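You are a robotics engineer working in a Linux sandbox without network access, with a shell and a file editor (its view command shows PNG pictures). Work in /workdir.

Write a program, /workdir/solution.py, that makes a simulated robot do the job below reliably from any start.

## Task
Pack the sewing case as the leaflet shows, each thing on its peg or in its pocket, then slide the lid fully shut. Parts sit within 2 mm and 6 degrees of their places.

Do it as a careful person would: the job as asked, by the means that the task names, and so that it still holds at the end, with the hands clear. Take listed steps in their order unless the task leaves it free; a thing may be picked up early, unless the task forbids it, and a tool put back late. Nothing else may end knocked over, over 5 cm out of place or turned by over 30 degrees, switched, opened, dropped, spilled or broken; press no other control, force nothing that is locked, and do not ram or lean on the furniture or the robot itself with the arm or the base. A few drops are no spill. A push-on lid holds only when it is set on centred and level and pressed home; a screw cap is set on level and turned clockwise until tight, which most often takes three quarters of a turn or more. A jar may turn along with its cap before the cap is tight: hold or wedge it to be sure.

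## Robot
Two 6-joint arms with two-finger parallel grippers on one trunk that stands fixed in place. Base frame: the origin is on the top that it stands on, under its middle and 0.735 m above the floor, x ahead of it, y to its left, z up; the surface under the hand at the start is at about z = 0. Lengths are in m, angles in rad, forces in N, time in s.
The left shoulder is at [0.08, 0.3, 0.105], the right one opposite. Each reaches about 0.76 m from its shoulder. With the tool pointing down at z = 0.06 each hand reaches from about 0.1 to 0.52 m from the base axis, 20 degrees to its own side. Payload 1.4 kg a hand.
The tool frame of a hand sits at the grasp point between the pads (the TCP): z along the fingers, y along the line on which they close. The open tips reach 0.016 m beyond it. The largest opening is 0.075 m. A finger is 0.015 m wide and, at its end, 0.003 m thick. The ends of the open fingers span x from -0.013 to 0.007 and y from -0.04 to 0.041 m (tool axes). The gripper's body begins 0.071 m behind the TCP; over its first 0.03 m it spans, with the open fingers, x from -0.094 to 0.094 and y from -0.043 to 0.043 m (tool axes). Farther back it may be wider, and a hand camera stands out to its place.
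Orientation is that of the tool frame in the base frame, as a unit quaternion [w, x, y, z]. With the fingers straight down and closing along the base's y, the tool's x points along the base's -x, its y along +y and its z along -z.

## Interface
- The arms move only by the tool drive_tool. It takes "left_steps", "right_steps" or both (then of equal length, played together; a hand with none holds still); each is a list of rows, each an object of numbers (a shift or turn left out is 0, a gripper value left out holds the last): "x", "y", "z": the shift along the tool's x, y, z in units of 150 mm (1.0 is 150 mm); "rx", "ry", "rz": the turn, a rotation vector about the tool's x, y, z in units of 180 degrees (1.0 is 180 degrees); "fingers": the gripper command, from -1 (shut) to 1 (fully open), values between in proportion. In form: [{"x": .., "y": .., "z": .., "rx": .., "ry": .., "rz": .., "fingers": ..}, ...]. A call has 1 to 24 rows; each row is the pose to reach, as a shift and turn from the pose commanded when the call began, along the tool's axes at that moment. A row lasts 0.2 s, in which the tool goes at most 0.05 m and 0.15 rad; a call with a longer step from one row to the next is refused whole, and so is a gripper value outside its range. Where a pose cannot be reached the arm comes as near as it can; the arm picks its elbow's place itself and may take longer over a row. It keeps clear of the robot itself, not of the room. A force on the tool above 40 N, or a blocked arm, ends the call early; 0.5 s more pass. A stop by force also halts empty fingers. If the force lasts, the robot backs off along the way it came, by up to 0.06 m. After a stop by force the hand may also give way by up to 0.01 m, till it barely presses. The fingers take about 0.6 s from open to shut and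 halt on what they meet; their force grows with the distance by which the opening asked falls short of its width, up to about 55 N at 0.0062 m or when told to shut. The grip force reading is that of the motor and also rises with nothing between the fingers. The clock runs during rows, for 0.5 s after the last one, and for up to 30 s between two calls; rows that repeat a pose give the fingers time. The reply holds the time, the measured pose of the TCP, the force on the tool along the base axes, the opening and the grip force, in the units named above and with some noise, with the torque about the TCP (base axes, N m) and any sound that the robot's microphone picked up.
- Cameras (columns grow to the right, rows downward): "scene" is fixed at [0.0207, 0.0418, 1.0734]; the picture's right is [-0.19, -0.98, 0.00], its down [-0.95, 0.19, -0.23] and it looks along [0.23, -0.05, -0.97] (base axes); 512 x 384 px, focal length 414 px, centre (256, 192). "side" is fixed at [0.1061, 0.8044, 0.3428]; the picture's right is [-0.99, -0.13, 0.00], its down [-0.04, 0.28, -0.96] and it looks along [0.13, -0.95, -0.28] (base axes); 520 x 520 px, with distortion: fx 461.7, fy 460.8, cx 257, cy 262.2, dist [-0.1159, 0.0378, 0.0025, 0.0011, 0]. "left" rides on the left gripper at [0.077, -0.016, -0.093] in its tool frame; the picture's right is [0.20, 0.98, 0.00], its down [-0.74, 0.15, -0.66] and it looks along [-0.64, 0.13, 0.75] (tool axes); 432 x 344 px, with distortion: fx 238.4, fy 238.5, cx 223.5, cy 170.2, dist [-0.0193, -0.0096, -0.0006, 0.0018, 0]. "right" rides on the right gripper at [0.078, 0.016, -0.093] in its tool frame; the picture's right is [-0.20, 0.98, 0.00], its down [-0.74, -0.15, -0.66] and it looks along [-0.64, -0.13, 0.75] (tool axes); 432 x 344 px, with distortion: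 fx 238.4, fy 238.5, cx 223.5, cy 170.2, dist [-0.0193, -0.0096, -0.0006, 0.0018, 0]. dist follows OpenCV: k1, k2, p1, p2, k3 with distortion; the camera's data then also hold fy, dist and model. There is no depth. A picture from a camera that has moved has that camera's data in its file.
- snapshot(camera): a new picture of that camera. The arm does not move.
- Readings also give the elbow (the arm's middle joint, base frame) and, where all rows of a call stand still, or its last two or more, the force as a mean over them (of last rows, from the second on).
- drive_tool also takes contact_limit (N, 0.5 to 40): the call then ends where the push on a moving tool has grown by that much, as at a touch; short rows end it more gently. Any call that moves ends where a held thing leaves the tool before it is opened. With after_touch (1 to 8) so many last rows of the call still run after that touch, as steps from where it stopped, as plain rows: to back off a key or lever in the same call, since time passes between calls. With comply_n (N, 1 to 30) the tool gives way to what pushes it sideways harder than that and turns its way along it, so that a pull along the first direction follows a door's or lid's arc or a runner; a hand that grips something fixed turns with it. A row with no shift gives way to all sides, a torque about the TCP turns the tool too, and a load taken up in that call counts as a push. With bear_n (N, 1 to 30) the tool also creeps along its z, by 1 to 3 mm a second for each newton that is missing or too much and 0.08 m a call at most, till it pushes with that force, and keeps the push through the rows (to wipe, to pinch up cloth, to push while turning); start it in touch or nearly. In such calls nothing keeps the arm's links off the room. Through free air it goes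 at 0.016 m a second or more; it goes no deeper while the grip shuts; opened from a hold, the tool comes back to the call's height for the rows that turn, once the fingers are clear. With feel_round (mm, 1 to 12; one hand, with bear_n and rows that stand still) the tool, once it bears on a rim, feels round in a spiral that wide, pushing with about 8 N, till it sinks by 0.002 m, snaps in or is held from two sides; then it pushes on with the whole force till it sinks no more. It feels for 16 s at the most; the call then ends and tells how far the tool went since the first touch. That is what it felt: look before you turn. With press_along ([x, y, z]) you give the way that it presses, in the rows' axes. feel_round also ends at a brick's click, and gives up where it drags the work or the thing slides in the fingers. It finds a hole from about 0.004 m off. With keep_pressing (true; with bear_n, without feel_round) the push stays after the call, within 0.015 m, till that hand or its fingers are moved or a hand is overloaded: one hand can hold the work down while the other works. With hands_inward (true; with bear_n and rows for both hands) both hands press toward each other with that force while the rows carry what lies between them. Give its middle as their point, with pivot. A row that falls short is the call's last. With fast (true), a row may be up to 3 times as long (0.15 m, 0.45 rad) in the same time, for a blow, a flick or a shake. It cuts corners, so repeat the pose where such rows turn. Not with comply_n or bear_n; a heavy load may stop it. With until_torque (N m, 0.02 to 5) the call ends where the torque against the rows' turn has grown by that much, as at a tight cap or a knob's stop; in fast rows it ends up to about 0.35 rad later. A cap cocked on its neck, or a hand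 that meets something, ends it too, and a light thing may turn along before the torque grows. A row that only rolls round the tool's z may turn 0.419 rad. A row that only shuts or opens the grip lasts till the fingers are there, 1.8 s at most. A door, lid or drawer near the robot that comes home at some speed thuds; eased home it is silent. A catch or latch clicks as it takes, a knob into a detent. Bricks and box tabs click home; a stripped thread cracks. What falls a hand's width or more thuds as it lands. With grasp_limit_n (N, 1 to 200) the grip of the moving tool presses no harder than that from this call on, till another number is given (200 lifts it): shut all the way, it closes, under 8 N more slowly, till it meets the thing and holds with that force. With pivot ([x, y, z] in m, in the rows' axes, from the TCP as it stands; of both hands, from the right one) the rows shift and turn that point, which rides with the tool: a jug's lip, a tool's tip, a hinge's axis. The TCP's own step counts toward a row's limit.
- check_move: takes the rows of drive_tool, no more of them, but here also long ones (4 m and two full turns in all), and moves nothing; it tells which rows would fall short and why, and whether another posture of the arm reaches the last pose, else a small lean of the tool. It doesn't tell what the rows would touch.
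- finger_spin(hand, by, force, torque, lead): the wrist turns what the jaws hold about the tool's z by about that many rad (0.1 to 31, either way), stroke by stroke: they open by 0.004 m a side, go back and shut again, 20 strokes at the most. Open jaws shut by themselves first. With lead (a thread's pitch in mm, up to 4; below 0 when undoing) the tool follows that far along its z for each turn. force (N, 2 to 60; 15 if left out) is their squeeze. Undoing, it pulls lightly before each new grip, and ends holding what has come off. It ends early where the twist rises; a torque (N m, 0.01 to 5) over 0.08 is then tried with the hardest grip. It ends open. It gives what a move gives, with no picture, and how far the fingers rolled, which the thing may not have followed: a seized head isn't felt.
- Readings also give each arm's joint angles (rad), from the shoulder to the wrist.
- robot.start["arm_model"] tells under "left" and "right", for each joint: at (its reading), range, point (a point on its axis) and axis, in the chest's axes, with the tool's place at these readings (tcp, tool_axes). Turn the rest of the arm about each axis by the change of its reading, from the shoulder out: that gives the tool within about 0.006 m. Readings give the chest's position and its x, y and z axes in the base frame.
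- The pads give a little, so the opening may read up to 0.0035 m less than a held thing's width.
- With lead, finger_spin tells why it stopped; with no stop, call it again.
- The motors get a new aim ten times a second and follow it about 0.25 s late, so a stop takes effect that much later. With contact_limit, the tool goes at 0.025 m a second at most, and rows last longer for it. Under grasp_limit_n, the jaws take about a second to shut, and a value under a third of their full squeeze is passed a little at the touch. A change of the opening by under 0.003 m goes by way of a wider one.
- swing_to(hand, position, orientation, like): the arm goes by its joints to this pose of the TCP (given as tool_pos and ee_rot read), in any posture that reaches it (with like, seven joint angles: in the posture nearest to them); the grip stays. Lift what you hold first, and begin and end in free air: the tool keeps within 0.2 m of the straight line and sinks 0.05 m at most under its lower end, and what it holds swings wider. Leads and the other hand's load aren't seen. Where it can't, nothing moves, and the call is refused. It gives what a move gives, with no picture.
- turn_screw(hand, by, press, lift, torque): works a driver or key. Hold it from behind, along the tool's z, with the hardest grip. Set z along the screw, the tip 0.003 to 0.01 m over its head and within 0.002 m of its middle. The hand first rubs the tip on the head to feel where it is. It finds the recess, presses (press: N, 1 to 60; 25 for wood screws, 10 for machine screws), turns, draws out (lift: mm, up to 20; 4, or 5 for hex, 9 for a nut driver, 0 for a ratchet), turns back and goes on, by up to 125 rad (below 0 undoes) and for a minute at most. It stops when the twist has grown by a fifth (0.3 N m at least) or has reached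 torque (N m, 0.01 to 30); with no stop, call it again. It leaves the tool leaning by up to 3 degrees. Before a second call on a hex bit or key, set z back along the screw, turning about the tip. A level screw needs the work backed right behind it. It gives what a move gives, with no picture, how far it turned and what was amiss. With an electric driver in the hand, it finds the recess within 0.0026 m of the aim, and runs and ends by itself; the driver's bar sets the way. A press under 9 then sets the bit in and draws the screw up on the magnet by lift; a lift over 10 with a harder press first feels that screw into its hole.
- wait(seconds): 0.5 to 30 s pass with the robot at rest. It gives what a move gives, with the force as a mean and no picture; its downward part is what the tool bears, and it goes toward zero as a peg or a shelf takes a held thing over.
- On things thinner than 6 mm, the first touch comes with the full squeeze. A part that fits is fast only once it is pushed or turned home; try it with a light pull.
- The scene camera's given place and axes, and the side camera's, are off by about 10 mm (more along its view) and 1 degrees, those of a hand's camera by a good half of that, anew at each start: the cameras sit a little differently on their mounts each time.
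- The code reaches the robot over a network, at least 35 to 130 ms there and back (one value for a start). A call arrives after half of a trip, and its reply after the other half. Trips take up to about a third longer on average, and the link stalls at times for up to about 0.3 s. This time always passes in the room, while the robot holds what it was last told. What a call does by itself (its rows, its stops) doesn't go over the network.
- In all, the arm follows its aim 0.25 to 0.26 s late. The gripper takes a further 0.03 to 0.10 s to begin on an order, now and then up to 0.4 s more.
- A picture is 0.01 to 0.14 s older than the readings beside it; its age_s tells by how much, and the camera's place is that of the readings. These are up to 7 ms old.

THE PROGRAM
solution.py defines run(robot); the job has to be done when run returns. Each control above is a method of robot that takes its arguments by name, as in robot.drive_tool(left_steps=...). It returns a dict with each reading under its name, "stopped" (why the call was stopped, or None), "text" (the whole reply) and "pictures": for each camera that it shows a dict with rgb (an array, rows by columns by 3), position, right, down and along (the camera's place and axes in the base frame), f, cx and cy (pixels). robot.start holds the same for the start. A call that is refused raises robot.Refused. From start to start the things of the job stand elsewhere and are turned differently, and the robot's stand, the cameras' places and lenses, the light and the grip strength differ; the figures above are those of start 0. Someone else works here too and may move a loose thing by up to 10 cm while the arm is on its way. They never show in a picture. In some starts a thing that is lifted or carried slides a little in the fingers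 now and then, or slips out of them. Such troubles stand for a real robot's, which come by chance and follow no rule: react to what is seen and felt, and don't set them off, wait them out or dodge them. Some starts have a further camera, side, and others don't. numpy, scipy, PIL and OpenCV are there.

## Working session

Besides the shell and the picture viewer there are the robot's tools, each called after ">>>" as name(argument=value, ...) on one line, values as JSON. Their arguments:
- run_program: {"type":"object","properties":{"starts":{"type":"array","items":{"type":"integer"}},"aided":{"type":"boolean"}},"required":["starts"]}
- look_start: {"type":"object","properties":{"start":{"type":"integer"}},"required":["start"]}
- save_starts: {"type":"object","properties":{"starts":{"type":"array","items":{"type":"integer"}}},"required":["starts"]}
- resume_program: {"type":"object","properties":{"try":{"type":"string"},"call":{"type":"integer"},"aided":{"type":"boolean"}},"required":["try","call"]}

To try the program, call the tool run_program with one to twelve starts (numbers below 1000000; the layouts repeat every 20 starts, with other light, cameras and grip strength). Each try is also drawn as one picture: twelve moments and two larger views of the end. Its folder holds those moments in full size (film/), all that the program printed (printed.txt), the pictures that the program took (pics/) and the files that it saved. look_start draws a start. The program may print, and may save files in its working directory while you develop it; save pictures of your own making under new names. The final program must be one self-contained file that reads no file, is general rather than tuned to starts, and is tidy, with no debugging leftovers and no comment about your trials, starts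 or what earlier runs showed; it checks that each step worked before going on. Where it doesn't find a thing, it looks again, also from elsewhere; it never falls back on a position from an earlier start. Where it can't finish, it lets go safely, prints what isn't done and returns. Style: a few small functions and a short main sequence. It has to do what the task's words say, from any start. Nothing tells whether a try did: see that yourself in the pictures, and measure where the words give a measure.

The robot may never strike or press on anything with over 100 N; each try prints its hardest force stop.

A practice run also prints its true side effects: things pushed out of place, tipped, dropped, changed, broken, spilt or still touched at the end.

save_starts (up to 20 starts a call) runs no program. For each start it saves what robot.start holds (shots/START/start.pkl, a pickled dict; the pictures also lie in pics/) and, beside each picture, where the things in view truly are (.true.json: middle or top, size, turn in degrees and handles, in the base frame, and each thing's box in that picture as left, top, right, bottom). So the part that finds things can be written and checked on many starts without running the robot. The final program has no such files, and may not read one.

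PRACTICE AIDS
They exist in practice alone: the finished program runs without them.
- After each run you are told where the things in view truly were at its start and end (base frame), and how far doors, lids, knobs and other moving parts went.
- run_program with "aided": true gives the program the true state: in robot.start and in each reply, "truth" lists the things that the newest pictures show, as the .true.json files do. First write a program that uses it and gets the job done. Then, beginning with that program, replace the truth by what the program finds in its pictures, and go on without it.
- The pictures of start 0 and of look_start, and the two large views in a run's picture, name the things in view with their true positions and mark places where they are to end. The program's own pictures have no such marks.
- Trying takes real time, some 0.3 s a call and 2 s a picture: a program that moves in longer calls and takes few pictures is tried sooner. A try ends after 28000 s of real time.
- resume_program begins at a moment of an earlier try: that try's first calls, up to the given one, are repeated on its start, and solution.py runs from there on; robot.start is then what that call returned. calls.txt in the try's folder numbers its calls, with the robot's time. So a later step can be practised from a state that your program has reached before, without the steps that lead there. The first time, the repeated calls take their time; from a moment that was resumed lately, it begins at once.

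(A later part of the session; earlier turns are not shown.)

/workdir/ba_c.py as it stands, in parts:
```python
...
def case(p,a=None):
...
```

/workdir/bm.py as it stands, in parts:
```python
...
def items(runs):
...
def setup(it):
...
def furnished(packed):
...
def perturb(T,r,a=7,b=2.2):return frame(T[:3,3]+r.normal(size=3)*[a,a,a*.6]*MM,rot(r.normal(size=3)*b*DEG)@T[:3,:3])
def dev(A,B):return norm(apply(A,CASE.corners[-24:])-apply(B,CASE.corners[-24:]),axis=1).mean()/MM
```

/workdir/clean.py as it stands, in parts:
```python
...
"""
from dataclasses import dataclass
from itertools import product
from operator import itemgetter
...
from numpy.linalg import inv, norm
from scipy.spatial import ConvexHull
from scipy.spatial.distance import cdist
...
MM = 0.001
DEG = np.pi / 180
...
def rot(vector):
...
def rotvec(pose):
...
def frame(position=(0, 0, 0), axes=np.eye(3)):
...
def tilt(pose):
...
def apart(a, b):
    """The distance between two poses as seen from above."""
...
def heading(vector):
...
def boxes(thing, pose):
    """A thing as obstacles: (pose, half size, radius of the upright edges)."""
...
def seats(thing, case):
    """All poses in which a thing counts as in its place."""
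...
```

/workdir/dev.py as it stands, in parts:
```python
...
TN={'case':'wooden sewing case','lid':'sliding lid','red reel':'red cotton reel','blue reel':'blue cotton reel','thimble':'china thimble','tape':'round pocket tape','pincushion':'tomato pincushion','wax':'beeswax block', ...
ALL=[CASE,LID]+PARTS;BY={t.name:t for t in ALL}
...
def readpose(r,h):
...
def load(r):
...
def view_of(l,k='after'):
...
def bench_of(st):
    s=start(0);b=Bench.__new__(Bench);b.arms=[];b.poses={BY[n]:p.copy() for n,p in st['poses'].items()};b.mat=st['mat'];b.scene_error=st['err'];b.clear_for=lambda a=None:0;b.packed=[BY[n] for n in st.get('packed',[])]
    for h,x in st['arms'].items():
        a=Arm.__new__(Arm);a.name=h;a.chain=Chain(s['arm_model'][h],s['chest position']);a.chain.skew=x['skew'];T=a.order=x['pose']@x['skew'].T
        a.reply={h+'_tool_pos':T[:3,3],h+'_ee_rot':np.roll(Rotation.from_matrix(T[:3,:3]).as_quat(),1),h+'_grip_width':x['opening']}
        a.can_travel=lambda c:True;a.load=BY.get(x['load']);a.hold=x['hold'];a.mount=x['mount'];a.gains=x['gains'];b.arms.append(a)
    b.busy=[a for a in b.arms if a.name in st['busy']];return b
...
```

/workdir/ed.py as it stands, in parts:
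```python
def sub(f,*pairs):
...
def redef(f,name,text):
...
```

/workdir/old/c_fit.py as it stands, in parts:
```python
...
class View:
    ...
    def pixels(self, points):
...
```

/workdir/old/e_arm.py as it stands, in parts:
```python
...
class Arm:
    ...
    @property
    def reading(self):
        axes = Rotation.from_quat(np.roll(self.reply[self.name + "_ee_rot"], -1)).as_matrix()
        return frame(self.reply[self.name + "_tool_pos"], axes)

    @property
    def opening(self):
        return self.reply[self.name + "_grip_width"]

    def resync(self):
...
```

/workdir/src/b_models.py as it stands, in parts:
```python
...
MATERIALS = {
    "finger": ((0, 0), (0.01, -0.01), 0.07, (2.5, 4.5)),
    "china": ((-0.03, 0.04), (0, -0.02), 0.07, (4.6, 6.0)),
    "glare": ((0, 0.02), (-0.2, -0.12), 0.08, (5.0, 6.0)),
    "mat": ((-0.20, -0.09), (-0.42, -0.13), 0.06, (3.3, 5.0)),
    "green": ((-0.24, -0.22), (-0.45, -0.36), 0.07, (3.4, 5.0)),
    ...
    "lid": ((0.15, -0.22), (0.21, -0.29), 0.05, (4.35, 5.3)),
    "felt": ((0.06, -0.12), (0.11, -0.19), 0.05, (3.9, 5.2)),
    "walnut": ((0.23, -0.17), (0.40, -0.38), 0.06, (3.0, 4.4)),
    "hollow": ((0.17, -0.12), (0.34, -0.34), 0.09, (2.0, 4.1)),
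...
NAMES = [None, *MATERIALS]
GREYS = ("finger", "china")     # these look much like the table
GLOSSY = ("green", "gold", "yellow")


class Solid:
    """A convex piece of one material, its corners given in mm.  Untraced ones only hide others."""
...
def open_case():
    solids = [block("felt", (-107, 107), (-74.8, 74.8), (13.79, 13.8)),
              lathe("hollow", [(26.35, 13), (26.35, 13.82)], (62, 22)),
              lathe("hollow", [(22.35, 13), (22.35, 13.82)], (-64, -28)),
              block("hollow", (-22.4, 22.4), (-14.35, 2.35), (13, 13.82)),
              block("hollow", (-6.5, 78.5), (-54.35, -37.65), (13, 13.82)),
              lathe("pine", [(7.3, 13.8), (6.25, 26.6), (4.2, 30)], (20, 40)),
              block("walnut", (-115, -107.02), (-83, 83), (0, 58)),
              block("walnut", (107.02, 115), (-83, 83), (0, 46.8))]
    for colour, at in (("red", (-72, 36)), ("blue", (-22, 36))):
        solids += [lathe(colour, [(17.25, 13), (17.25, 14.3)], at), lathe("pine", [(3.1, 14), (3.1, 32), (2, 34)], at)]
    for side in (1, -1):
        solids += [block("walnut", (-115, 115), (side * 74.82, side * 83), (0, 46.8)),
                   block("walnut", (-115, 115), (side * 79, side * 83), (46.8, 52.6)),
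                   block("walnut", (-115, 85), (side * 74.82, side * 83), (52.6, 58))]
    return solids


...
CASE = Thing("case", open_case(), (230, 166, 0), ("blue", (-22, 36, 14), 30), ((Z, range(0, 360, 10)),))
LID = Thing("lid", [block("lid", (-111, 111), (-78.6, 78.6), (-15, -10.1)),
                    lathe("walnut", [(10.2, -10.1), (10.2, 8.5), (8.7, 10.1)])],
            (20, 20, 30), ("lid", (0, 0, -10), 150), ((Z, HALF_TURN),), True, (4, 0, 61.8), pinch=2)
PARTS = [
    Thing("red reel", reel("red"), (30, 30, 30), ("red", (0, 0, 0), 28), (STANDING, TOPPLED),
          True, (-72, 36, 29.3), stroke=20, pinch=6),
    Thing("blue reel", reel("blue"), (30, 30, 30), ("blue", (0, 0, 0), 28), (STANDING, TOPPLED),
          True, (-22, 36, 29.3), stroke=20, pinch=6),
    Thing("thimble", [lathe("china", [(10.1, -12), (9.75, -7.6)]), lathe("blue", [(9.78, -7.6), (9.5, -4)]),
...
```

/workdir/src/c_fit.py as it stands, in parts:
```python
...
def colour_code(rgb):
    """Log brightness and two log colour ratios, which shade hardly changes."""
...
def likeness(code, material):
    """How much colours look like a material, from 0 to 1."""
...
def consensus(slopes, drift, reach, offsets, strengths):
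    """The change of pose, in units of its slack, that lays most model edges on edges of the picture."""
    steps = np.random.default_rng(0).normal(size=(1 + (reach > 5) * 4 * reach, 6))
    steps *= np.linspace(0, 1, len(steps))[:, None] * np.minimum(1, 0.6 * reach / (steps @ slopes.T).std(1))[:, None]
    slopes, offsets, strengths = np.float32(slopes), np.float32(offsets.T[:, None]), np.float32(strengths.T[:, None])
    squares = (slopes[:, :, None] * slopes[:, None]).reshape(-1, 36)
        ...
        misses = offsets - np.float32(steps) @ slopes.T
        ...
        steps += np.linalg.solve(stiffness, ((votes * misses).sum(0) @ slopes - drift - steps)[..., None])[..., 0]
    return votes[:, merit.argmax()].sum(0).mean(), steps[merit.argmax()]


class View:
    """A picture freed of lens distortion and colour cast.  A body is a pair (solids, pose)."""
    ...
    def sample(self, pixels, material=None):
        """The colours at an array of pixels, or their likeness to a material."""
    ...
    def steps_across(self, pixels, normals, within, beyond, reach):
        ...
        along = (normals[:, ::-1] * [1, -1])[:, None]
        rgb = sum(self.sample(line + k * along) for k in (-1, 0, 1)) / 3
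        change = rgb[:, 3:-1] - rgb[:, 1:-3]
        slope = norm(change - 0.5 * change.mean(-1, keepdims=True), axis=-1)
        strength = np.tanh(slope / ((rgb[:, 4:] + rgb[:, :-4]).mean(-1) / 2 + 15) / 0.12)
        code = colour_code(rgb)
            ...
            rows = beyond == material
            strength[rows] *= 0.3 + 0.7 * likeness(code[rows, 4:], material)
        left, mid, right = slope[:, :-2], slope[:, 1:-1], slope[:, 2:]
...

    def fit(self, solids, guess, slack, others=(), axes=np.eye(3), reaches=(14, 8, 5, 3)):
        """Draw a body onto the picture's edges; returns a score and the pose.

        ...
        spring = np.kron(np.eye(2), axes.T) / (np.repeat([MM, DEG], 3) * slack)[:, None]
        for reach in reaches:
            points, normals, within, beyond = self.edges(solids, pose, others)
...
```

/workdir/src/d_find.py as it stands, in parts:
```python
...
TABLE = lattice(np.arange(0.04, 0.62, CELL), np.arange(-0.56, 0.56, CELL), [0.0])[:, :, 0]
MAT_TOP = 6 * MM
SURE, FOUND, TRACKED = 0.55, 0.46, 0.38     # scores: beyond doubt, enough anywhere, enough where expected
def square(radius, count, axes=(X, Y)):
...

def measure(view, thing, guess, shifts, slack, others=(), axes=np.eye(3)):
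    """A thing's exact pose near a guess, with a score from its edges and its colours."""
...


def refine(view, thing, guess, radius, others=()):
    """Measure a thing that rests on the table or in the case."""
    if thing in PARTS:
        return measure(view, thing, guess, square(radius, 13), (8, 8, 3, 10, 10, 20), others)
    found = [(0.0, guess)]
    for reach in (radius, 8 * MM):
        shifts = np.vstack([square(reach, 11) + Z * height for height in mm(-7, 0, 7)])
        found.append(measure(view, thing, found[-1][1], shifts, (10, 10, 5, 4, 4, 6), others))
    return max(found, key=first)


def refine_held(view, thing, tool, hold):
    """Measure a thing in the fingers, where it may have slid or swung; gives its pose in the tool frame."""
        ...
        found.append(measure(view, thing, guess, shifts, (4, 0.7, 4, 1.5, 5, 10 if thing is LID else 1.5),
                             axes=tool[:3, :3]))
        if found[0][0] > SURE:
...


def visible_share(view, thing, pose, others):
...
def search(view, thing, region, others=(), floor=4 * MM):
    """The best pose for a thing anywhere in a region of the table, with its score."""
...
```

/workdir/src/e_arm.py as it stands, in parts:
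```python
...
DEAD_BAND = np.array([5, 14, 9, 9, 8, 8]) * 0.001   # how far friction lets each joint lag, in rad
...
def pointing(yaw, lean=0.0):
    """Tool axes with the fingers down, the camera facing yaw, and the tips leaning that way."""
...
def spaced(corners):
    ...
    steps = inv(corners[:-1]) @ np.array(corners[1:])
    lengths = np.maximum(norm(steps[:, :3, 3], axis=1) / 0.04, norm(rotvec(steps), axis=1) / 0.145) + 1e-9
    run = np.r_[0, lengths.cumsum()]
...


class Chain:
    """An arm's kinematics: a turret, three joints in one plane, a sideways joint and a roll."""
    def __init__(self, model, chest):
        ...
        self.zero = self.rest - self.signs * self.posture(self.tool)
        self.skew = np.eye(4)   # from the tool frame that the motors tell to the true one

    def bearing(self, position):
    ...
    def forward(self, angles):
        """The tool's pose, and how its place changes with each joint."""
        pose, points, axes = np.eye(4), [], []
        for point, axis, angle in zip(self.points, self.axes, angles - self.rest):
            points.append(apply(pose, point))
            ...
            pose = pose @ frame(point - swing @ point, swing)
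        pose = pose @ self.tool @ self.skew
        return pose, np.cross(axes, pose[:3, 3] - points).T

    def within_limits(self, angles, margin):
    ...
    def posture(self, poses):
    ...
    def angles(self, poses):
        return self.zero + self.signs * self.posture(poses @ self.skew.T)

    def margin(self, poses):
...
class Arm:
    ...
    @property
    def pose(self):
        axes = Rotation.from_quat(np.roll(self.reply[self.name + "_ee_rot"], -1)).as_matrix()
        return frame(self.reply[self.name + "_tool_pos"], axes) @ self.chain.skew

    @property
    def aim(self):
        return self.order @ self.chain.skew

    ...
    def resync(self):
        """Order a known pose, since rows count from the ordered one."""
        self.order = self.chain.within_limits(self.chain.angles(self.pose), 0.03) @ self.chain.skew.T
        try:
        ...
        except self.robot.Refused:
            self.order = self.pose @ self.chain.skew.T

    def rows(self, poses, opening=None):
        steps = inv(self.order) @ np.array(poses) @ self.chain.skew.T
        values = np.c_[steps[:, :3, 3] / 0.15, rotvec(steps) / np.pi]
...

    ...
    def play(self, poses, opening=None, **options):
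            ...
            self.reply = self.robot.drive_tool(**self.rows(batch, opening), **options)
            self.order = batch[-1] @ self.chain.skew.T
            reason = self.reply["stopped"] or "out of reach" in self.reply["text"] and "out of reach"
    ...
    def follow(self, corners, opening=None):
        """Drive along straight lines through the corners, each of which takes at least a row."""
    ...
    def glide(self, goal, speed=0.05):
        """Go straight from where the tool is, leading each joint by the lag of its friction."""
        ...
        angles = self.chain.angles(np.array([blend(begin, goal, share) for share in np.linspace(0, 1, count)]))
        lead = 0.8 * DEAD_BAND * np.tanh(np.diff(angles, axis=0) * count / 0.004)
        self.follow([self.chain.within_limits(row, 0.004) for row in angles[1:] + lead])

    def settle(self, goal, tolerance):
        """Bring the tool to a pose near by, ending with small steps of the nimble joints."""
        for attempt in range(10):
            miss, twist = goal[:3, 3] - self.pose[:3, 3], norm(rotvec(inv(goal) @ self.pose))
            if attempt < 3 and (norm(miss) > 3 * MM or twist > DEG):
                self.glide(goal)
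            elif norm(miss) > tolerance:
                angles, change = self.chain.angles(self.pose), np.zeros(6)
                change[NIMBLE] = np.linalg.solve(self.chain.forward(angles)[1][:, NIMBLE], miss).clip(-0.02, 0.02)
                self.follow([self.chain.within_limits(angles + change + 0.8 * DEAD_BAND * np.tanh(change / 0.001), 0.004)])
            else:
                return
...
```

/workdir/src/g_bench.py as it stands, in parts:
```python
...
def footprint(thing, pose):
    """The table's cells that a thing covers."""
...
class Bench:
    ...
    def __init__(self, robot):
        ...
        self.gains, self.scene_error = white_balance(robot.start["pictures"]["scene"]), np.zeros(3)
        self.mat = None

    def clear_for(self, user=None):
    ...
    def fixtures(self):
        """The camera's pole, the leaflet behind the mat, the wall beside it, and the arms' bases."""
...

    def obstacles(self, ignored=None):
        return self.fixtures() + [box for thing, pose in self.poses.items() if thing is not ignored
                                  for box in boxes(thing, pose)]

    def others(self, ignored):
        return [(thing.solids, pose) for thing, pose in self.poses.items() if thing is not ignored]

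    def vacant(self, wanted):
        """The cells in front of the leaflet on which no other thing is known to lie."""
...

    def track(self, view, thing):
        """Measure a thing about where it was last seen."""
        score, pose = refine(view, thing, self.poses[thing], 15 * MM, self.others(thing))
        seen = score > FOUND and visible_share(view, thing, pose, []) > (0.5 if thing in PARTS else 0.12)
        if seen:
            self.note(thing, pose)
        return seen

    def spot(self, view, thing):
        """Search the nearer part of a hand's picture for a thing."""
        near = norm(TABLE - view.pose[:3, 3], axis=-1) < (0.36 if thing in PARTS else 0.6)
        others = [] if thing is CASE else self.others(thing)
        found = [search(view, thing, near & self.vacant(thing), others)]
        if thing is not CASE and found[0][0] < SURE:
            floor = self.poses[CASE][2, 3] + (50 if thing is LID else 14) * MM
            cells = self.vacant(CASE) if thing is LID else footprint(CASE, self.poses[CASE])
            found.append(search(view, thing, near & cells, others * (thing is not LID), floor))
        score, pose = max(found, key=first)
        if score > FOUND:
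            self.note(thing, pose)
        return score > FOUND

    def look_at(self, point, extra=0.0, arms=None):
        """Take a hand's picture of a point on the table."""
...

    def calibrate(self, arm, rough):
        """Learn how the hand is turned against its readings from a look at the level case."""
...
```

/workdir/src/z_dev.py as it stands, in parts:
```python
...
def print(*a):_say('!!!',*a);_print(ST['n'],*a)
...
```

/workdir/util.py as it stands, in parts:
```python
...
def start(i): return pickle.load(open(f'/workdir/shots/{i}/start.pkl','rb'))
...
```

View /workdir/v/a.png

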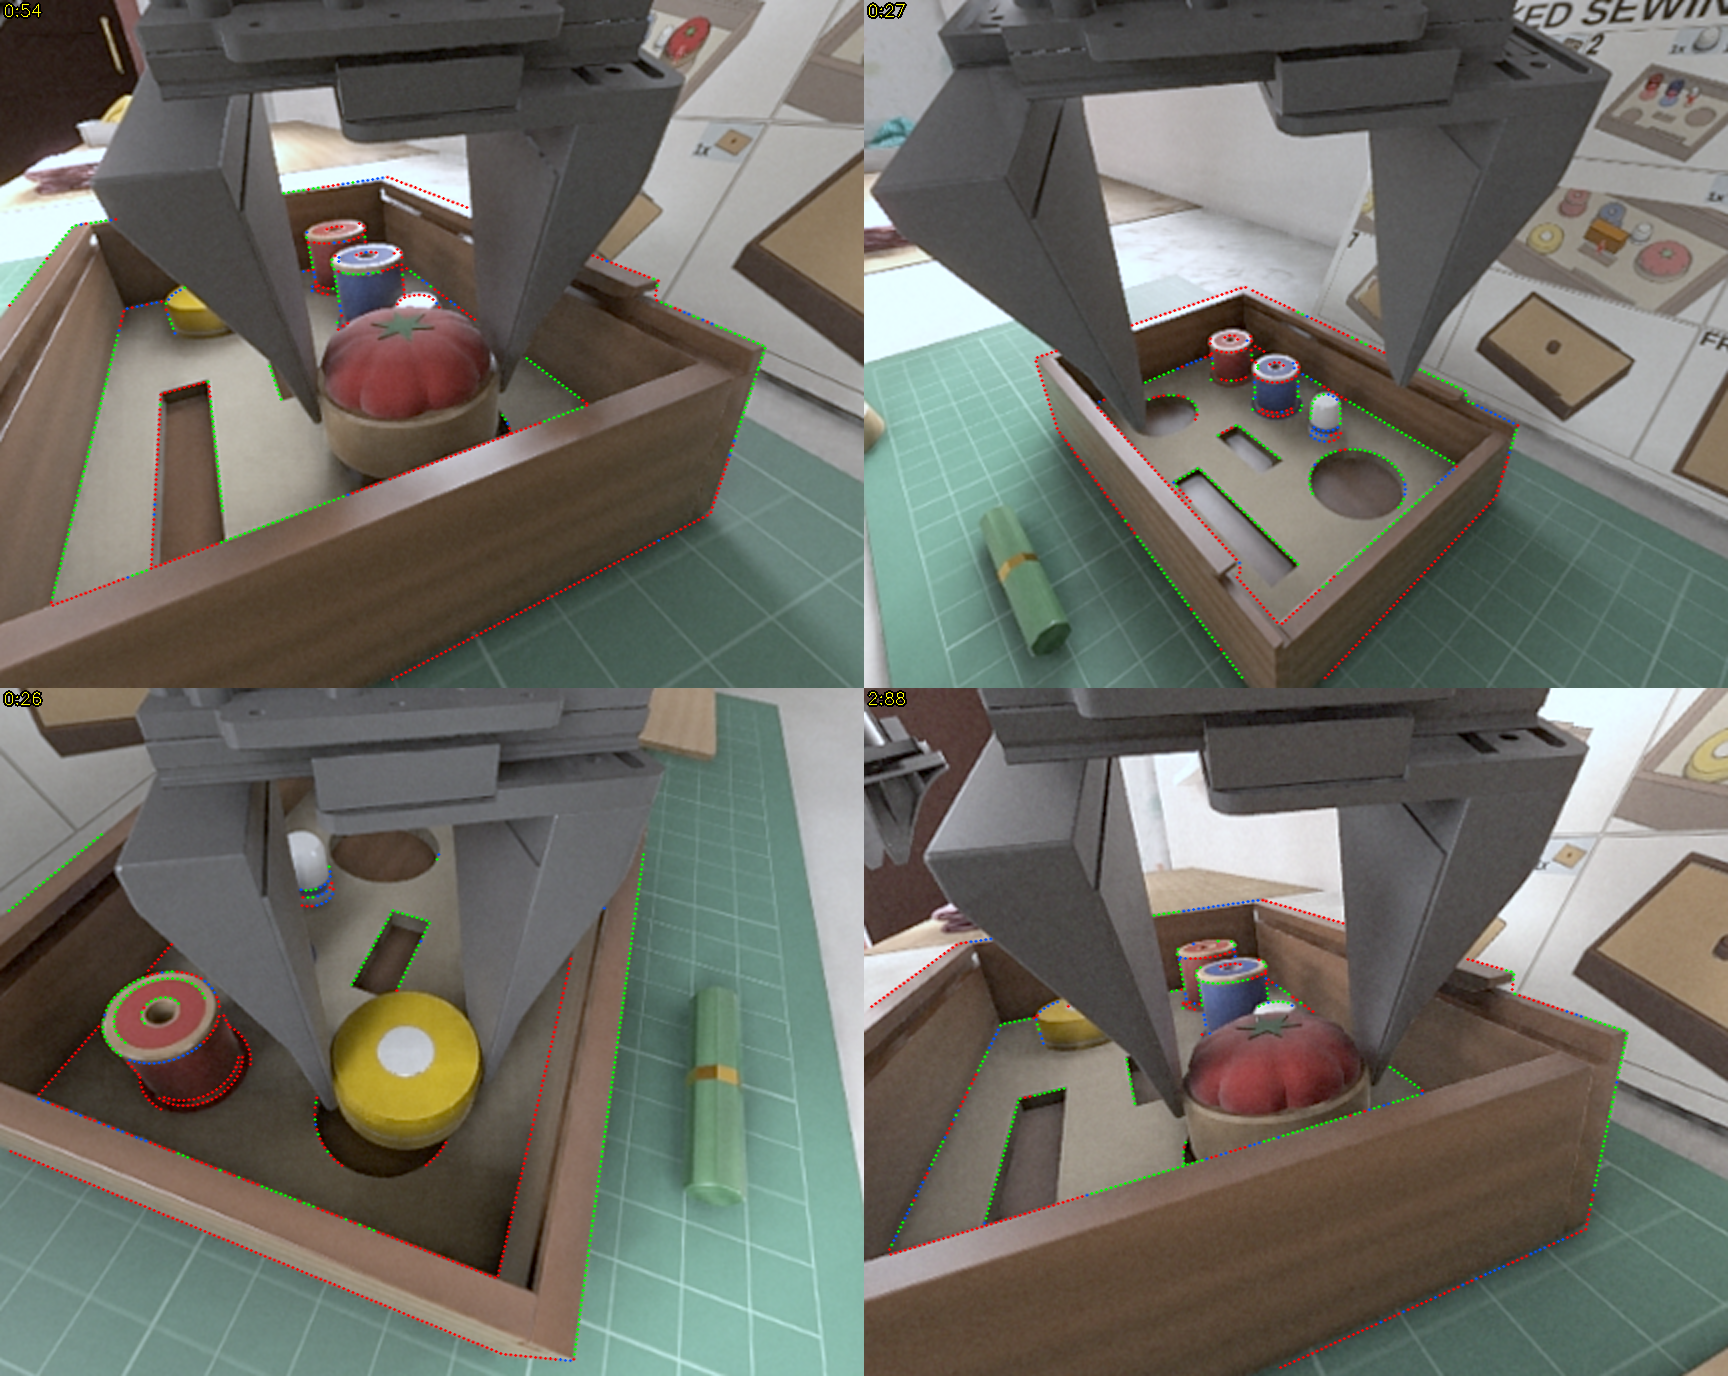

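```bash
cd /workdir && python3 - <<'E'
from ed import *
sub('b_','[(26.35, 13), (26.35, 13.82)]','[(26.35, 13.8), (26.35, 13.82)]','[(22.35, 13), (22.35, 13.82)]','[(22.35, 13.8), (22.35, 13.82)]',
 '(-14.35, 2.35), (13, 13.82)','(-14.35, 2.35), (13.8, 13.82)','(-54.35, -37.65), (13, 13.82)','(-54.35, -37.65), (13.8, 13.82)','[(17.25, 13), (17.25, 14.3)]','[(17.25, 13.8), (17.25, 14.3)]')
E
cat > t.py <<'E'
from bm import *
import dev as D
I=pickle.load(open('bm.pkl','rb'));I=[it for k,it in enumerate(I) if it['held'] or k%4==0]
def make(a,b,c,sc,off,al,pol):
  def steps_across(self, pixels, normals, within, beyond, reach):
        line = pixels[:, None] + np.arange(-reach - 2, reach + 3)[:, None] * normals[:, None]
        along = (normals[:, ::-1] * [1, -1])[:, None]
        rgb = sum(self.sample(line + k * along) for k in al) / len(al)
        change = rgb[:, 3:-1] - rgb[:, 1:-3]
        slope = norm(change - 0.5 * change.mean(-1, keepdims=True), axis=-1)
        strength = np.tanh(slope / ((rgb[:, 4:] + rgb[:, :-4]).mean(-1) / 2 + off) / sc)**pol
        code = colour_code(rgb)
        for material in set(within) | set(beyond) - {0}:
            rows = within == material
            like = likeness(code[rows], material)
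            glare = likeness(code[rows], NAMES.index("glare")) * (NAMES[material] in GLOSSY)
            strength[rows] *= a + (1-a) * np.maximum(like, 0.6 * glare)[:, :-4]
            strength[rows] *= 1 - (0.5 if NAMES[material] in GREYS else b) * like[:, 4:]
            rows = beyond == material
            strength[rows] *= c + (1-c) * likeness(code[rows, 4:], material)
        left, mid, right = slope[:, :-2], slope[:, 1:-1], slope[:, 2:]
        strength = strength[:, 1:-1] * ((mid >= left) & (mid > right))
        offsets = np.clip((right - left) / (2 * (2 * mid - left - right) + 1e-6), -0.5, 0.5)
        best = np.argsort(-strength, axis=1)[:, :3]
        return np.take_along_axis(offsets, best, 1) + best - (reach - 1), np.take_along_axis(strength, best, 1)
  return steps_across
def job(k):
    it=I[k];v,pk,oth=setup(it);th=furnished(pk);r=np.random.default_rng(k)
    s0,p0=v.fit(th.solids,it['ref'],(10,10,6,4,4,4),oth,reaches=(5,3));ok=0;bad=0
    for j in range(6):
        g=perturb(p0,r,8,2.5) if j<4 else frame(rot(Z*r.random()*7)@[.04,0,0])@p0
        s,p=v.fit(th.solids,g,(10,10,6,4,4,4),oth,reaches=(26,16,8,5,3))
        if dev(p,p0)<2.5:ok+=j<4
        else:bad=max(bad,s)
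    return s0,ok/4,bad
A3=(-1,0,1);A5=(-2,-1,0,1,2)
for wb,par in((4.4,(.1,.85,.3,.12,15,A3,1)),(4.9,(.1,.85,.3,.12,15,A3,1)),(4.9,(.4,.7,.5,.12,15,A3,1)),(4.9,(.4,.7,.5,.08,15,A5,2)),(4.9,(.25,.85,.3,.08,15,A5,2)),(4.9,(.6,.5,.6,.08,15,A5,2)),(4.9,(.4,.7,.5,.05,30,A5,3))):
    MATERIALS['walnut']=MATERIALS['walnut'][:3]+((3.0,wb),);MATERIALS['felt']=MATERIALS['felt'][:3]+((3.9 if wb<4.5 else 3.4,5.2),);View.steps_across=make(*par)
    with Pool(2) as p:R=np.array(p.map(job,range(len(I)),1))
    print(wb,par,'true',np.percentile(R[:,0],[0,10,50]).round(2),'ok %.2f'%R[:,1].mean(),'false',np.percentile(R[:,2],[50,90,100]).round(2),'ratio',np.percentile(R[:,2]/R[:,0],[50,90,100]).round(2),flush=True)
E
OMP_NUM_THREADS=1 python3 t.py
```

```text
4.4 (0.1, 0.85, 0.3, 0.12, 15, (-1, 0, 1), 1) true [0.2 0.3 0.4] ok 0.96 false [0.15 0.24 0.32] ratio [0.36 0.58 0.81]
4.9 (0.1, 0.85, 0.3, 0.12, 15, (-1, 0, 1), 1) true [0.2  0.31 0.41] ok 0.95 false [0.15 0.25 0.31] ratio [0.37 0.58 0.77]
4.9 (0.4, 0.7, 0.5, 0.12, 15, (-1, 0, 1), 1) true [0.35 0.4  0.51] ok 0.94 false [0.2  0.32 0.39] ratio [0.4  0.62 0.73]
4.9 (0.4, 0.7, 0.5, 0.08, 15, (-2, -1, 0, 1, 2), 2) true [0.36 0.4  0.52] ok 0.95 false [0.19 0.31 0.39] ratio [0.38 0.59 0.73]
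4.9 (0.25, 0.85, 0.3, 0.08, 15, (-2, -1, 0, 1, 2), 2) true [0.27 0.35 0.45] ok 0.96 false [0.16 0.25 0.35] ratio [0.36 0.6  0.75]
4.9 (0.6, 0.5, 0.6, 0.08, 15, (-2, -1, 0, 1, 2), 2) true [0.46 0.48 0.59] ok 0.93 false [0.24 0.39 0.41] ratio [0.42 0.61 0.71]
4.9 (0.4, 0.7, 0.5, 0.05, 30, (-2, -1, 0, 1, 2), 3) true [0.36 0.41 0.52] ok 0.95 false [0.19 0.31 0.4 ] ratio [0.38 0.61 0.73]
```

```bash
cd /workdir && python3 - <<'E'
from ed import *
sub('c_','''rgb = sum(self.sample(line + k * along) for k in (-1, 0, 1)) / 3''','''rgb = sum(self.sample(line + k * along) for k in range(-2, 3)) / 5''',
'''/ 2 + 15) / 0.12)''','''/ 2 + 15) / 0.08) ** 2''',
'''            glare = likeness(code[rows], NAMES.index("glare")) * (NAMES[material] in GLOSSY)
            strength[rows] *= 0.1 + 0.9 * np.maximum(like, 0.6 * glare)[:, :-4]
            strength[rows] *= 1 - (0.5 if NAMES[material] in GREYS else 0.85) * like[:, 4:]
''','''            strength[rows] *= (0.5 + 0.5 * like[:, :-4]) * (1 - 0.5 * like[:, 4:])
''','''strength[rows] *= 0.3 + 0.7 * likeness''','''strength[rows] *= 0.6 + 0.4 * likeness''')
sub('b_','''    "glare": ((0, 0.02), (-0.2, -0.12), 0.08, (5.0, 6.0)),
''','','''GREYS = ("finger", "china")     # these look much like the table
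GLOSSY = ("green", "gold", "yellow")
''','','0.06, (3.0, 4.4))','0.06, (3.0, 4.8))','0.05, (3.9, 5.2))','0.05, (3.5, 5.2))')
E
cat > t.py <<'E'
from bm import *
from scipy.optimize import least_squares
I=pickle.load(open('bm.pkl','rb'));s=start(0)
for run in '02':
  for h in('left','right'):
    J=[it for it in I if it['id'][9]==run and it['l']['cam']==h];ch=Chain(s['arm_model'][h],s['chest position']);D=[]
    for it in J:
        a=it['l']['after']['arms'][h];t=it['l']['truth'][TN['case']];C=frame([*t['centre'][:2],.006],rot(Z*t['yaw']*DEG))
        if visible_share(view_of(it['l']),CASE,it['ref'],[])<.4:continue
        read=a['pose']@a['skew'].T;true=C@inv(it['ref'])@a['pose'];D.append((read,ch.angles(read),true))
    def res(x,m):
        x=x*m;return np.array([np.r_[(P[:3,3]-T[:3,3])/MM,rotvec(P@inv(T))/DEG] for r,q,T in D for P in [ch.forward(q+x[:6]*DEG)[0]@inv(ch.forward(q)[0])@r@frame(x[9:]*MM,rot(x[6:9]*DEG))]])
    print(run,h,len(D))
    for name,m in(('none',[0]*12),('tool',[0]*6+[1]*3+[0]*3),('joints',[1]*6+[0]*6),('j+t',[1]*9+[0]*3),('all',[1]*12)):
        m=np.array(m);x=least_squares(lambda x:np.r_[(res(x,m)*[.3,.3,.3,1,1,1]).ravel(),.1*x],np.zeros(12)).x
        print('  %6s'%name,np.sqrt((res(x,m)**2).mean(0)).round(1),(x*m).round(1))
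E
OMP_NUM_THREADS=1 python3 t.py
```

```text
0 left 19
    none [1.8 2.3 3.  0.6 0.5 1.1] [0. 0. 0. 0. 0. 0. 0. 0. 0. 0. 0. 0.]
    tool [1.8 2.3 3.  0.3 0.3 0.4] [0.  0.  0.  0.  0.  0.  0.5 0.6 0.9 0.  0.  0. ]
  joints [1.8 1.9 1.9 0.2 0.4 0.4] [-0.   0.6 -0.5  0.8 -0.1 -1.1  0.   0.   0.   0.   0.   0. ]
     j+t [1.8 1.7 2.  0.2 0.4 0.4] [ 0.1  0.5 -0.4  0.8 -0.1 -2.9 -0.1 -0.1 -1.9  0.   0.   0. ]
     all [1.7 1.4 1.8 0.2 0.4 0.4] [ 0.3  0.7  0.6 -0.3 -0.1 -1.2 -0.2 -0.1 -0.4  0.3  2.1 -6. ]
0 right 27
    none [ 8.5 12.7  2.8  1.9  3.9  2.9] [0. 0. 0. 0. 0. 0. 0. 0. 0. 0. 0. 0.]
    tool [ 8.5 12.7  2.8  1.9  1.8  0.5] [ 0.   0.   0.   0.   0.   0.   1.8 -3.3  2.4  0.   0.   0. ]
  joints [4.1 6.4 4.2 0.5 0.7 0.3] [ 2.5 -2.8  3.5 -4.6  2.1  5.2  0.   0.   0.   0.   0.   0. ]
     j+t [4.  5.4 3.7 0.6 0.6 0.4] [ 1.8 -2.2  2.6 -3.7  1.7 11.2  0.3 -0.9 -6.9  0.   0.   0. ]
     all [3.7 5.4 3.1 0.6 0.6 0.4] [  2.1  -1.5   5.   -6.9   1.9   4.    0.3  -0.7   0.6   0.8   4.6 -15. ]
2 left 19
    none [4.8 5.1 1.4 2.4 0.6 2.2] [0. 0. 0. 0. 0. 0. 0. 0. 0. 0. 0. 0.]
    tool [4.8 5.1 1.4 0.6 1.1 0.3] [ 0.   0.   0.   0.   0.   0.   1.2 -2.   1.9  0.   0.   0. ]
  joints [3.  2.2 2.5 0.3 0.4 0.2] [-0.1 -1.   1.4 -1.6 -2.3 -1.8  0.   0.   0.   0.   0.   0. ]
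     j+t [2.8 2.4 1.9 0.4 0.4 0.2] [-0.3 -0.5  0.7 -0.9 -2.7 -0.6 -0.7 -0.4  1.6  0.   0.   0. ]
     all [2.7 2.5 1.6 0.3 0.3 0.2] [-0.2 -0.3  0.9 -1.6 -2.7 -1.  -0.6 -0.2  1.   2.1 -0.1 -2.8]
2 right 24
    none [1.1 2.8 2.1 1.7 1.9 0.7] [0. 0. 0. 0. 0. 0. 0. 0. 0. 0. 0. 0.]
    tool [1.1 2.8 2.1 1.2 1.5 0.3] [ 0.   0.   0.   0.   0.   0.   1.4 -0.1 -1.   0.   0.   0. ]
  joints [1.9 1.6 1.9 0.2 0.3 0.2] [ 1.4 -0.2  0.3 -0.8  2.4  0.4  0.   0.   0.   0.   0.   0. ]
     j+t [1.9 1.5 1.8 0.2 0.3 0.2] [ 1.3 -0.1  0.2 -0.7  2.3  1.2  0.1 -0.1 -0.9  0.   0.   0. ]
     all [1.9 1.5 1.8 0.2 0.3 0.2] [ 1.3 -0.1  0.2 -0.7  2.3  0.4  0.1 -0.1 -0.1 -0.1  0.6 -0.1]
```

```bash
cd /workdir && cat > t.py <<'E'
from dev import *
s=start(0)
def seq(run,h,a,b):
    M=load(run)['moves'];ch=Chain(s['arm_model'][h],s['chest position']);order=None;prev=None;print(run,h)
    for n,name,k,x in M:
        if name=='swing_to' and k['hand']==h:order=frame(k['position'],Rotation.from_quat(np.roll(k['orientation'],-1)).as_matrix())
        elif h+'_steps' in k:
            r=k[h+'_steps'][-1];order=order@frame(np.array([r['x'],r['y'],r['z']])*.15,rot(np.array([r['rx'],r['ry'],r['rz']])*np.pi))
        else:continue
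        P=readpose(x,h);q=ch.angles(P)
        if a<=n<=b:print(n,len(k[h+'_steps']),'lag',((ch.angles(order)-q)*1000).round(0),'moved',((q-prev)*1000).round(1),(P[:3,3]*1000).round(1))
        prev=q
seq('012_start0','left',44,50);seq('012_start2','left',98,106);seq('012_start2','right',146,154);seq('012_start2','left',301,306)
E
OMP_NUM_THREADS=1 python3 t.py
```

```text
012_start0 left
44 2 lag [-11. -29.  25. -16. -14. -12.] moved [  -1.9  -38.9  143.8 -122.1   -4.3   -6.2] [420.1  38.8  83.3]
45 2 lag [-11. -28.  22. -16. -14. -13.] moved [  0.1  -6.2  58.6 -50.6   0.2   1.4] [419.5  39.2  71.2]
46 2 lag [-11. -28.  22. -16. -14. -13.] moved [-0.2 -0.3  0.5 -0.2 -0.  -0.2] [419.5  39.3  71.2]
47 2 lag [-11. -28.  22. -16. -14. -13.] moved [0. 0. 0. 0. 0. 0.] [419.5  39.3  71.2]
48 2 lag [ -3. -18.   0.   7.   7.  -1.] moved [ 3.1 -0.6 -0.5  3.8 10.7  0.9] [419.1  40.1  71.7]
49 2 lag [ -2. -20.   5.  -4.   5.   0.] moved [ 1.9  2.2 -4.7  3.4 10.3 -0.1] [419.8  40.7  72.1]
50 2 lag [  0. -16.  -0.   4.  10.   0.] moved [-0.2 -0.3  0.1  0.2 -0.  -0.2] [419.8  40.8  72.2]
012_start2 left
98 3 lag [ -5. -24.  30. -20. -11.  -8.] moved [  -1.6   -7.4  136.  -115.5   -2.4   -7.1] [420.1  -2.4  83. ]
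99 3 lag [ -3. -26.  23. -17. -10.  -6.] moved [ -0.9  -3.5  64.5 -55.   -1.7   1.5] [419.5  -1.8  68.2]
100 2 lag [ -2. -14.  -4.  12.  -1.   1.] moved [ 1.9 -3.3  4.1 -0.9  0.1 -0.9] [418.5  -2.1  68.6]
101 2 lag [ -2. -17.   1.   4.   7.  -3.] moved [ 2.2  0.5 -1.8  2.8  4.7  2.9] [418.   -2.1  68.8]
102 2 lag [ -1. -15.   1.  -5.  11.   2.] moved [ 0.7 -0.8 -1.4  0.2  1.8 -2.1] [418.3  -2.3  69.5]
103 2 lag [ -0. -17.   3.  -3.   3.  -0.] moved [ 0.4  2.6 -3.9  7.  10.4  0.1] [418.6  -0.5  69.2]
104 2 lag [  1. -13.  -3.  -1.  -7.  -2.] moved [-0.5 -1.8  2.9 -9.3 -2.2  2.1] [419.7  -1.7  69.4]
105 2 lag [  3. -12.  -6.  10.  -7.   1.] moved [-3.1 -2.2  5.5  1.1 -0.2 -0.6] [419.5   0.3  68.9]
106 2 lag [  1. -16.   1.  -6.  -6.   1.] moved [ -0.9   0.9  -1.1  -3.4 -10.5  -0.8] [419.5  -1.4  68.9]
012_start2 right
146 2 lag [-2. 10. -0. -3. -7. -0.] moved [ 2.1  4.1 -0.1 -7.  -5.   0.3] [418.3 -59.9  70.4]
147 2 lag [ 0. -9. -1.  4.  3.  1.] moved [-0.2 -0.6  0.4  7.1  7.5 -0.5] [417.5 -62.   70.5]
148 2 lag [ 0. -5. -3. -1. -8.  0.] moved [-0.3 -1.1  2.6 -9.7 -2.1 -0.4] [418.9 -60.9  70.3]
149 2 lag [  1. -11.   1.   2.  -5.  -1.] moved [-1.5  1.3 -1.5  9.7 -3.5  1. ] [417.2 -62.   70.2]
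150 2 lag [ 0. -9. -2. -1. -8.  0.] moved [ -0.3  -1.9   2.2 -10.3  -1.1  -0.5] [418.9 -60.9  70.4]
151 2 lag [  1. -10.   1.  -2.  -8.  -1.] moved [-1.2  2.2 -1.7 12.9 -1.   1.2] [416.7 -62.6  70. ]
152 2 lag [ -1. -10.  -4.  -7.  -9.   1.] moved [ 1.  -2.1  3.3 -6.7 -1.4 -1. ] [417.1 -61.6  70. ]
153 2 lag [ -0. -12.   0. -11.  -3.  -0.] moved [ 0.   0.  -0.4  0.4  0.   0. ] [417.1 -61.6  70.1]
154 2 lag [  1. -13.   3. -12.  -3.   1.] moved [-0.7  1.4 -3.   1.6 -0.1 -0.7] [417.5 -61.7  70.3]
012_start2 left
301 4 lag [ -5.  17.  12. -12.  -6.   4.] moved [  3.    7.3  82.6 -90.8   2.5   2.9] [356.3  -5.3  51.5]
302 2 lag [ -5.  16.  10. -12.  -7.  -0.] moved [-2.1 -0.1  1.  -0.2 -2.3 -2. ] [356.6  -4.8  51.3]
303 2 lag [ -5.  16.  11. -13.  -5.   5.] moved [ 0.5  0.1 -1.   0.7  0.1  0.5] [356.5  -5.   51.5]
304 2 lag [-2. 18.  1. -6.  6. -1.] moved [ 2.   1.6 -1.5  1.1  4.4  1.5] [356.4  -5.1  51.2]
305 2 lag [-0. 18. -1. -3.  9. -0.] moved [ 0.3  0.2  0.8 -1.3  2.   0.2] [356.6  -5.   50.9]
306 2 lag [-2. 19. -2.  0.  2.  0.] moved [ 1.6 -0.8  1.5 -1.5  8.2 -0.2] [357.1  -4.5  50.8]
```

```bash
cd /workdir && python3 - <<'E'
from ed import *
sub('a_','from dataclasses import dataclass\n','from dataclasses import dataclass, replace\n','from scipy.spatial import ConvexHull','from scipy.optimize import least_squares\nfrom scipy.spatial import ConvexHull')
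sub('c_','''    return votes[:, merit.argmax()].sum(0).mean(), steps[merit.argmax()]''','''    return max(0, merit.max() / len(slopes)), steps[merit.argmax()]''',
 'axes=np.eye(3), reaches=(14, 8, 5, 3)):','axes=np.eye(3)):','        for reach in reaches:','        for reach in (26, 16, 8, 5, 3) if slack[0] >= 10 else (12, 8, 5, 3):')
sub('e_','''        self.skew = np.eye(4)   # from the tool frame that the motors tell to the true one
''','''        self.error = np.zeros(6)    # how far each joint truly is from its reading
''','angles - self.rest):','angles + self.error - self.rest):','pose @ self.tool @ self.skew','pose @ self.tool',
'''self.posture(poses @ self.skew.T)
''','''self.posture(poses) - self.error

    def true(self, reading):
        return self.forward(self.angles(reading) + self.error)[0]

    def reading(self, pose):
        return self.forward(self.angles(pose) - self.error)[0]
''','/ 0.145)','/ 0.13)',
'''    def pose(self):
        axes = Rotation.from_quat(np.roll(self.reply[self.name + "_ee_rot"], -1)).as_matrix()
        return frame(self.reply[self.name + "_tool_pos"], axes) @ self.chain.skew
''','''    def reading(self):
        axes = Rotation.from_quat(np.roll(self.reply[self.name + "_ee_rot"], -1)).as_matrix()
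        return frame(self.reply[self.name + "_tool_pos"], axes)

    @property
    def pose(self):
        return self.chain.true(self.reading)
''','return self.order @ self.chain.skew','return self.chain.true(self.order)',
'self.order = self.chain.within_limits(self.chain.angles(self.pose), 0.03) @ self.chain.skew.T','self.order = self.chain.reading(self.chain.within_limits(self.chain.angles(self.pose), 0.03))',
'self.order = self.pose @ self.chain.skew.T','self.order = self.reading',
'np.array(poses) @ self.chain.skew.T','np.array([self.chain.reading(pose) for pose in poses])',
'self.order = batch[-1] @ self.chain.skew.T','self.order = self.chain.reading(batch[-1])',
'''        for attempt in range(10):
            miss, twist = goal[:3, 3] - self.pose[:3, 3], norm(rotvec(inv(goal) @ self.pose))
            if attempt < 3 and (norm(miss) > 3 * MM or twist > DEG):
                self.glide(goal)
            elif norm(miss) > tolerance:''','''        for attempt in range(9):
            miss, twist = goal[:3, 3] - self.pose[:3, 3], norm(rotvec(inv(goal) @ self.pose))
            if attempt < 2 and (norm(miss) > 3.5 * MM or twist > DEG):
                self.glide(goal)
            elif norm(miss * [1, 1, 0.4]) > tolerance:''',
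'''                self.follow([self.chain.within_limits(angles + change + 0.8 * DEAD_BAND * np.tanh(change / 0.001), 0.004)])
''','''                self.follow([self.chain.within_limits(angles + change + lead * np.tanh(change / 0.001), 0.004)])
                left = (angles + change - self.chain.angles(self.pose)) * np.tanh(change / 0.002)
                lead = np.clip(lead + 0.7 * left, 0.2 * DEAD_BAND, 2 * DEAD_BAND)
''','''        for attempt in range(9):''','''        lead = 0.8 * DEAD_BAND
        for attempt in range(9):''')
redef('d_','refine','''
def refine(view, thing, guess, radius, others=()):
    """Measure a thing that rests on the table or in the case."""
    if thing in PARTS:
        return measure(view, thing, guess, square(radius, 13), (8, 8, 2.5, 7, 7, 20), others)
    return max([measure(view, thing, guess, shifts, (10, 10, 5, 3, 3, 5), others)
                for shifts in (square(0, 1), square(radius, 11))], key=first)
''')
sub('d_','def refine_held(view, thing, tool, hold):','def refine_held(view, thing, tool, hold, others):','''                             axes=tool[:3, :3]))''','''                             others, tool[:3, :3]))''')
sub('g_','''        self.mat = None
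''','''        self.mat, self.packed, self.sightings = None, [], []
        self.models = {thing: thing for thing in (CASE, LID, *PARTS)}
''')
redef('g_','obstacles','''
    def obstacles(self, ignored=None):
        poses = {**self.poses, **{part: seats(part, self.poses[CASE])[0] for part in self.packed}}
        return self.fixtures() + [box for thing in poses if thing is not ignored for box in boxes(thing, poses[thing])]
''')
redef('g_','others','''
    def others(self, ignored):
        return [(self.models[thing].solids, pose) for thing, pose in self.poses.items() if thing is not ignored]
''')
redef('g_','note','''
    def note(self, thing, pose, view):
        self.poses[thing] = pose
        if thing is CASE and visible_share(view, CASE, pose, []) > 0.35:
            arm = self.busy[0]
            self.sightings.append((arm.chain, arm.reading, inv(arm.pose) @ pose))

    def note_packed(self, part):
        """From now on the part counts as a piece of the case."""
        solids = [Solid(NAMES[solid.material], solid.corners / MM + part.seat) for solid in part.solids]
        self.models[CASE] = replace(CASE, solids=self.models[CASE].solids + solids)
        self.packed.append(part)
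        del self.poses[part]
''')
redef('g_','track','''
    def track(self, view, thing):
        """Measure a thing about where it was last seen."""
        model, others = self.models[thing], self.others(thing)
        if visible_share(view, model, self.poses[thing], others) < (0.5 if thing in PARTS else 0.15):
            return False
        score, pose = refine(view, model, self.poses[thing], 20 * MM, others)
        if score > TRACKED:
            self.note(thing, pose, view)
        return score > TRACKED
''')
redef('g_','spot','''
    def spot(self, view, thing):
        """Search the nearer part of a hand's picture for a thing."""
        near = norm(TABLE - view.pose[:3, 3], axis=-1) < (0.33 if thing in PARTS else 0.6)
        others = self.others(thing)
        found = [search(view, self.models[thing], near & self.vacant(thing), others)]
        if thing is not CASE and found[0][0] < SURE:
            floor = self.poses[CASE][2, 3] + (50 if thing is LID else 14) * MM
            cells = self.vacant(CASE) if thing is LID else footprint(CASE, self.poses[CASE])
            found.append(search(view, thing, near & cells, others * (thing is not LID), floor))
        score, pose = max(found, key=first)
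        if score > FOUND:
            self.note(thing, pose, view)
        return score > FOUND
''')
redef('g_','calibrate','''
    def calibrate(self):
        """Learn the joints' errors from the case, which stands level and mostly stays put between looks."""
        chains, readings, seen = map(np.array, zip(*self.sightings[-30:]))
        cases = np.array([chain.true(reading) for chain, reading in zip(chains, readings)]) @ seen
        stayed = (apart(cases[1:], cases[:-1]) < 25 * MM) & (norm(np.diff(cases[:, :2, 0], axis=0), axis=1) < 8 * DEG)

        def misfit(errors):
            self.arms[0].chain.error, self.arms[1].chain.error = errors.reshape(2, 6) * DEG
            tools = np.array([chain.true(reading) for chain, reading in zip(chains, readings)])
            cases = tools @ seen
            moves = np.diff(cases, axis=0)[stayed]
            terms = [errors / 2.5, (tools - readings)[:, :3, 3] / (5 * MM * len(tools) ** 0.5),
                     cases[:, :2, 2] / (0.5 * DEG), (cases[:, 2, 3] - MAT_TOP) / (3 * MM),
                     moves[:, :2, 0] / (0.7 * DEG), moves[:, :2, 3] / (4 * MM)]
            return np.concatenate(terms, axis=None)

        misfit(least_squares(misfit, np.zeros(12), loss="soft_l1", f_scale=2, ftol=1e-3).x)
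        self.poses[CASE] = chains[-1].true(readings[-1]) @ seen[-1]
''')
E
python3 - <<'E'
s=open('/workdir/dev.py').read()
s=s.replace("a.chain.skew=x['skew'];T=a.order=x['pose']@x['skew'].T","a.chain.error=x.get('error',np.zeros(6));T=a.order=a.chain.reading(x['pose'])")
s=s.replace(";b.packed=[BY[n] for n in st.get('packed',[])]",";b.packed=[];b.sightings=[];b.models={t:t for t in ALL}\n    for n in st.get('packed',[]):b.poses[BY[n]]=0;b.note_packed(BY[n])")
open('/workdir/dev.py','w').write(s)
E
cat > t.py <<'E'
from bm import *
I=pickle.load(open('bm.pkl','rb'));s=start(0)
ch=Chain(s['arm_model']['left'],s['chest position']);T=frame([.3,.05,.05],pointing(1,.3));print((ch.true(T)-T)[:3,3]*1000,rotvec(ch.true(T)@inv(T))/DEG)
for run in '02':
    J=[it for it in I if it['id'][9]==run][:36];b=bench_of(J[0]['l']['after']);row=''
    for it in J:
        h=it['l']['cam'];a=it['l']['after']['arms'][h];arm=b.arms[h=='right']
        if visible_share(view_of(it['l']),CASE,it['ref'],[])<.35:continue
        t=it['l']['truth'][TN['case']];C=frame([*t['centre'][:2],.006],rot(Z*t['yaw']*DEG))
        rd=a['pose']@a['skew'].T;seen=inv(a['pose'])@it['ref'];P=inv(C)@arm.chain.true(rd)@seen
        row+=' %s(%.0f,%.0f,%.0f t%.1f y%.1f)'%(h[0],*P[:3,3]*1000,tilt(P)/DEG,heading(P[:3,0])/DEG)
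        b.sightings.append((arm.chain,rd,seen));t0=time.time();b.calibrate()
    print(row,'%.1fs'%(time.time()-t0),[(a.chain.error/DEG).round(1) for a in b.arms])
E
OMP_NUM_THREADS=1 python3 t.py
```

```text
[-0.027 -0.013 -0.001] [-0.004 -0.002 -0.002]
 l(2,1,3 t0.9 y1.0) r(17,-3,-12 t4.2 y2.9) r(-3,9,2 t0.7 y3.7) l(0,3,-2 t0.4 y1.8) l(-2,5,-0 t0.3 y2.3) l(-3,5,-1 t0.2 y2.3) r(-5,5,8 t0.5 y2.5) r(-7,10,4 t0.1 y2.4) r(-8,11,3 t0.2 y2.7) l(-5,7,-0 t0.6 y3.0) l(-10,10,0 t0.3 y2.7) l(-8,9,0 t0.3 y2.3) l(-9,9,-1 t0.2 y2.5) r(-13,8,2 t0.9 y2.6) r(-13,8,2 t0.8 y2.6) r(-6,11,-4 t0.1 y2.1) r(-7,11,-1 t0.9 y2.1) r(-7,11,-4 t0.3 y2.2) r(-7,11,0 t1.1 y1.9) l(-9,13,-5 t0.8 y1.9) r(-7,13,1 t0.0 y1.5) r(-10,17,1 t0.8 y2.6) r(-10,17,-2 t0.4 y1.4) r(-6,10,-5 t1.0 y1.7) l(-7,15,2 t0.5 y2.9) l(-10,10,1 t0.4 y1.7) l(-10,12,1 t0.4 y2.1) l(-8,12,1 t0.3 y1.9) l(-7,13,-4 t1.0 y1.0) l(-8,12,0 t0.2 y1.8) l(-8,14,-0 t0.4 y1.8) l(-9,13,0 t0.0 y2.0) r(-8,13,-0 t0.0 y1.4) r(-8,11,-1 t0.4 y1.5) r(-7,13,0 t0.3 y1.5) 0.4s [array([-1.7,  1.3, -1.6,  1. , -0.1, -1. ]), array([ 1.9, -0.3,  0.4, -4.4,  1.6,  2.9])]
 l(-12,4,-5 t2.1 y2.5) r(-1,-6,-1 t2.3 y-0.5) r(-2,1,1 t0.9 y1.2) l(-3,5,2 t0.5 y0.4) l(1,2,1 t0.1 y0.7) l(1,8,-6 t1.1 y-0.1) l(3,8,-3 t0.8 y-0.6) l(6,4,1 t0.3 y-0.2) l(14,10,-3 t0.9 y-0.1) l(4,8,1 t0.3 y0.0) r(3,4,-2 t0.5 y-0.3) r(3,10,-4 t0.5 y0.3) r(4,7,-2 t0.2 y-0.1) l(3,3,2 t0.1 y-0.2) l(2,6,2 t0.2 y0.1) l(2,5,1 t0.1 y-0.0) r(2,4,3 t0.8 y-0.3) r(2,6,1 t0.1 y-0.6) r(2,5,1 t0.2 y-0.4) r(2,6,0 t0.1 y-0.4) r(3,6,-0 t0.3 y-0.4) r(3,6,-1 t0.3 y-0.4) r(2,5,-0 t0.0 y-0.3) r(3,6,0 t0.2 y-0.3) r(1,5,1 t0.1 y-0.3) r(1,5,1 t0.4 y-0.4) l(5,8,-1 t0.2 y0.0) l(3,4,2 t0.2 y-0.4) l(3,6,2 t0.4 y0.0) l(4,4,-0 t0.3 y-0.3) l(7,10,-2 t0.2 y0.1) l(4,4,1 t0.4 y-0.6) l(6,4,-0 t0.5 y0.0) l(3,5,1 t0.2 y-0.4) r(5,6,1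 t0.2 y-0.3) 0.6s [array([-0.4,  0.3, -0.4, -1.4, -2.3, -2.4]), array([ 0.5,  0.6, -0.8, -0.5,  2.4, -0.1])]
```

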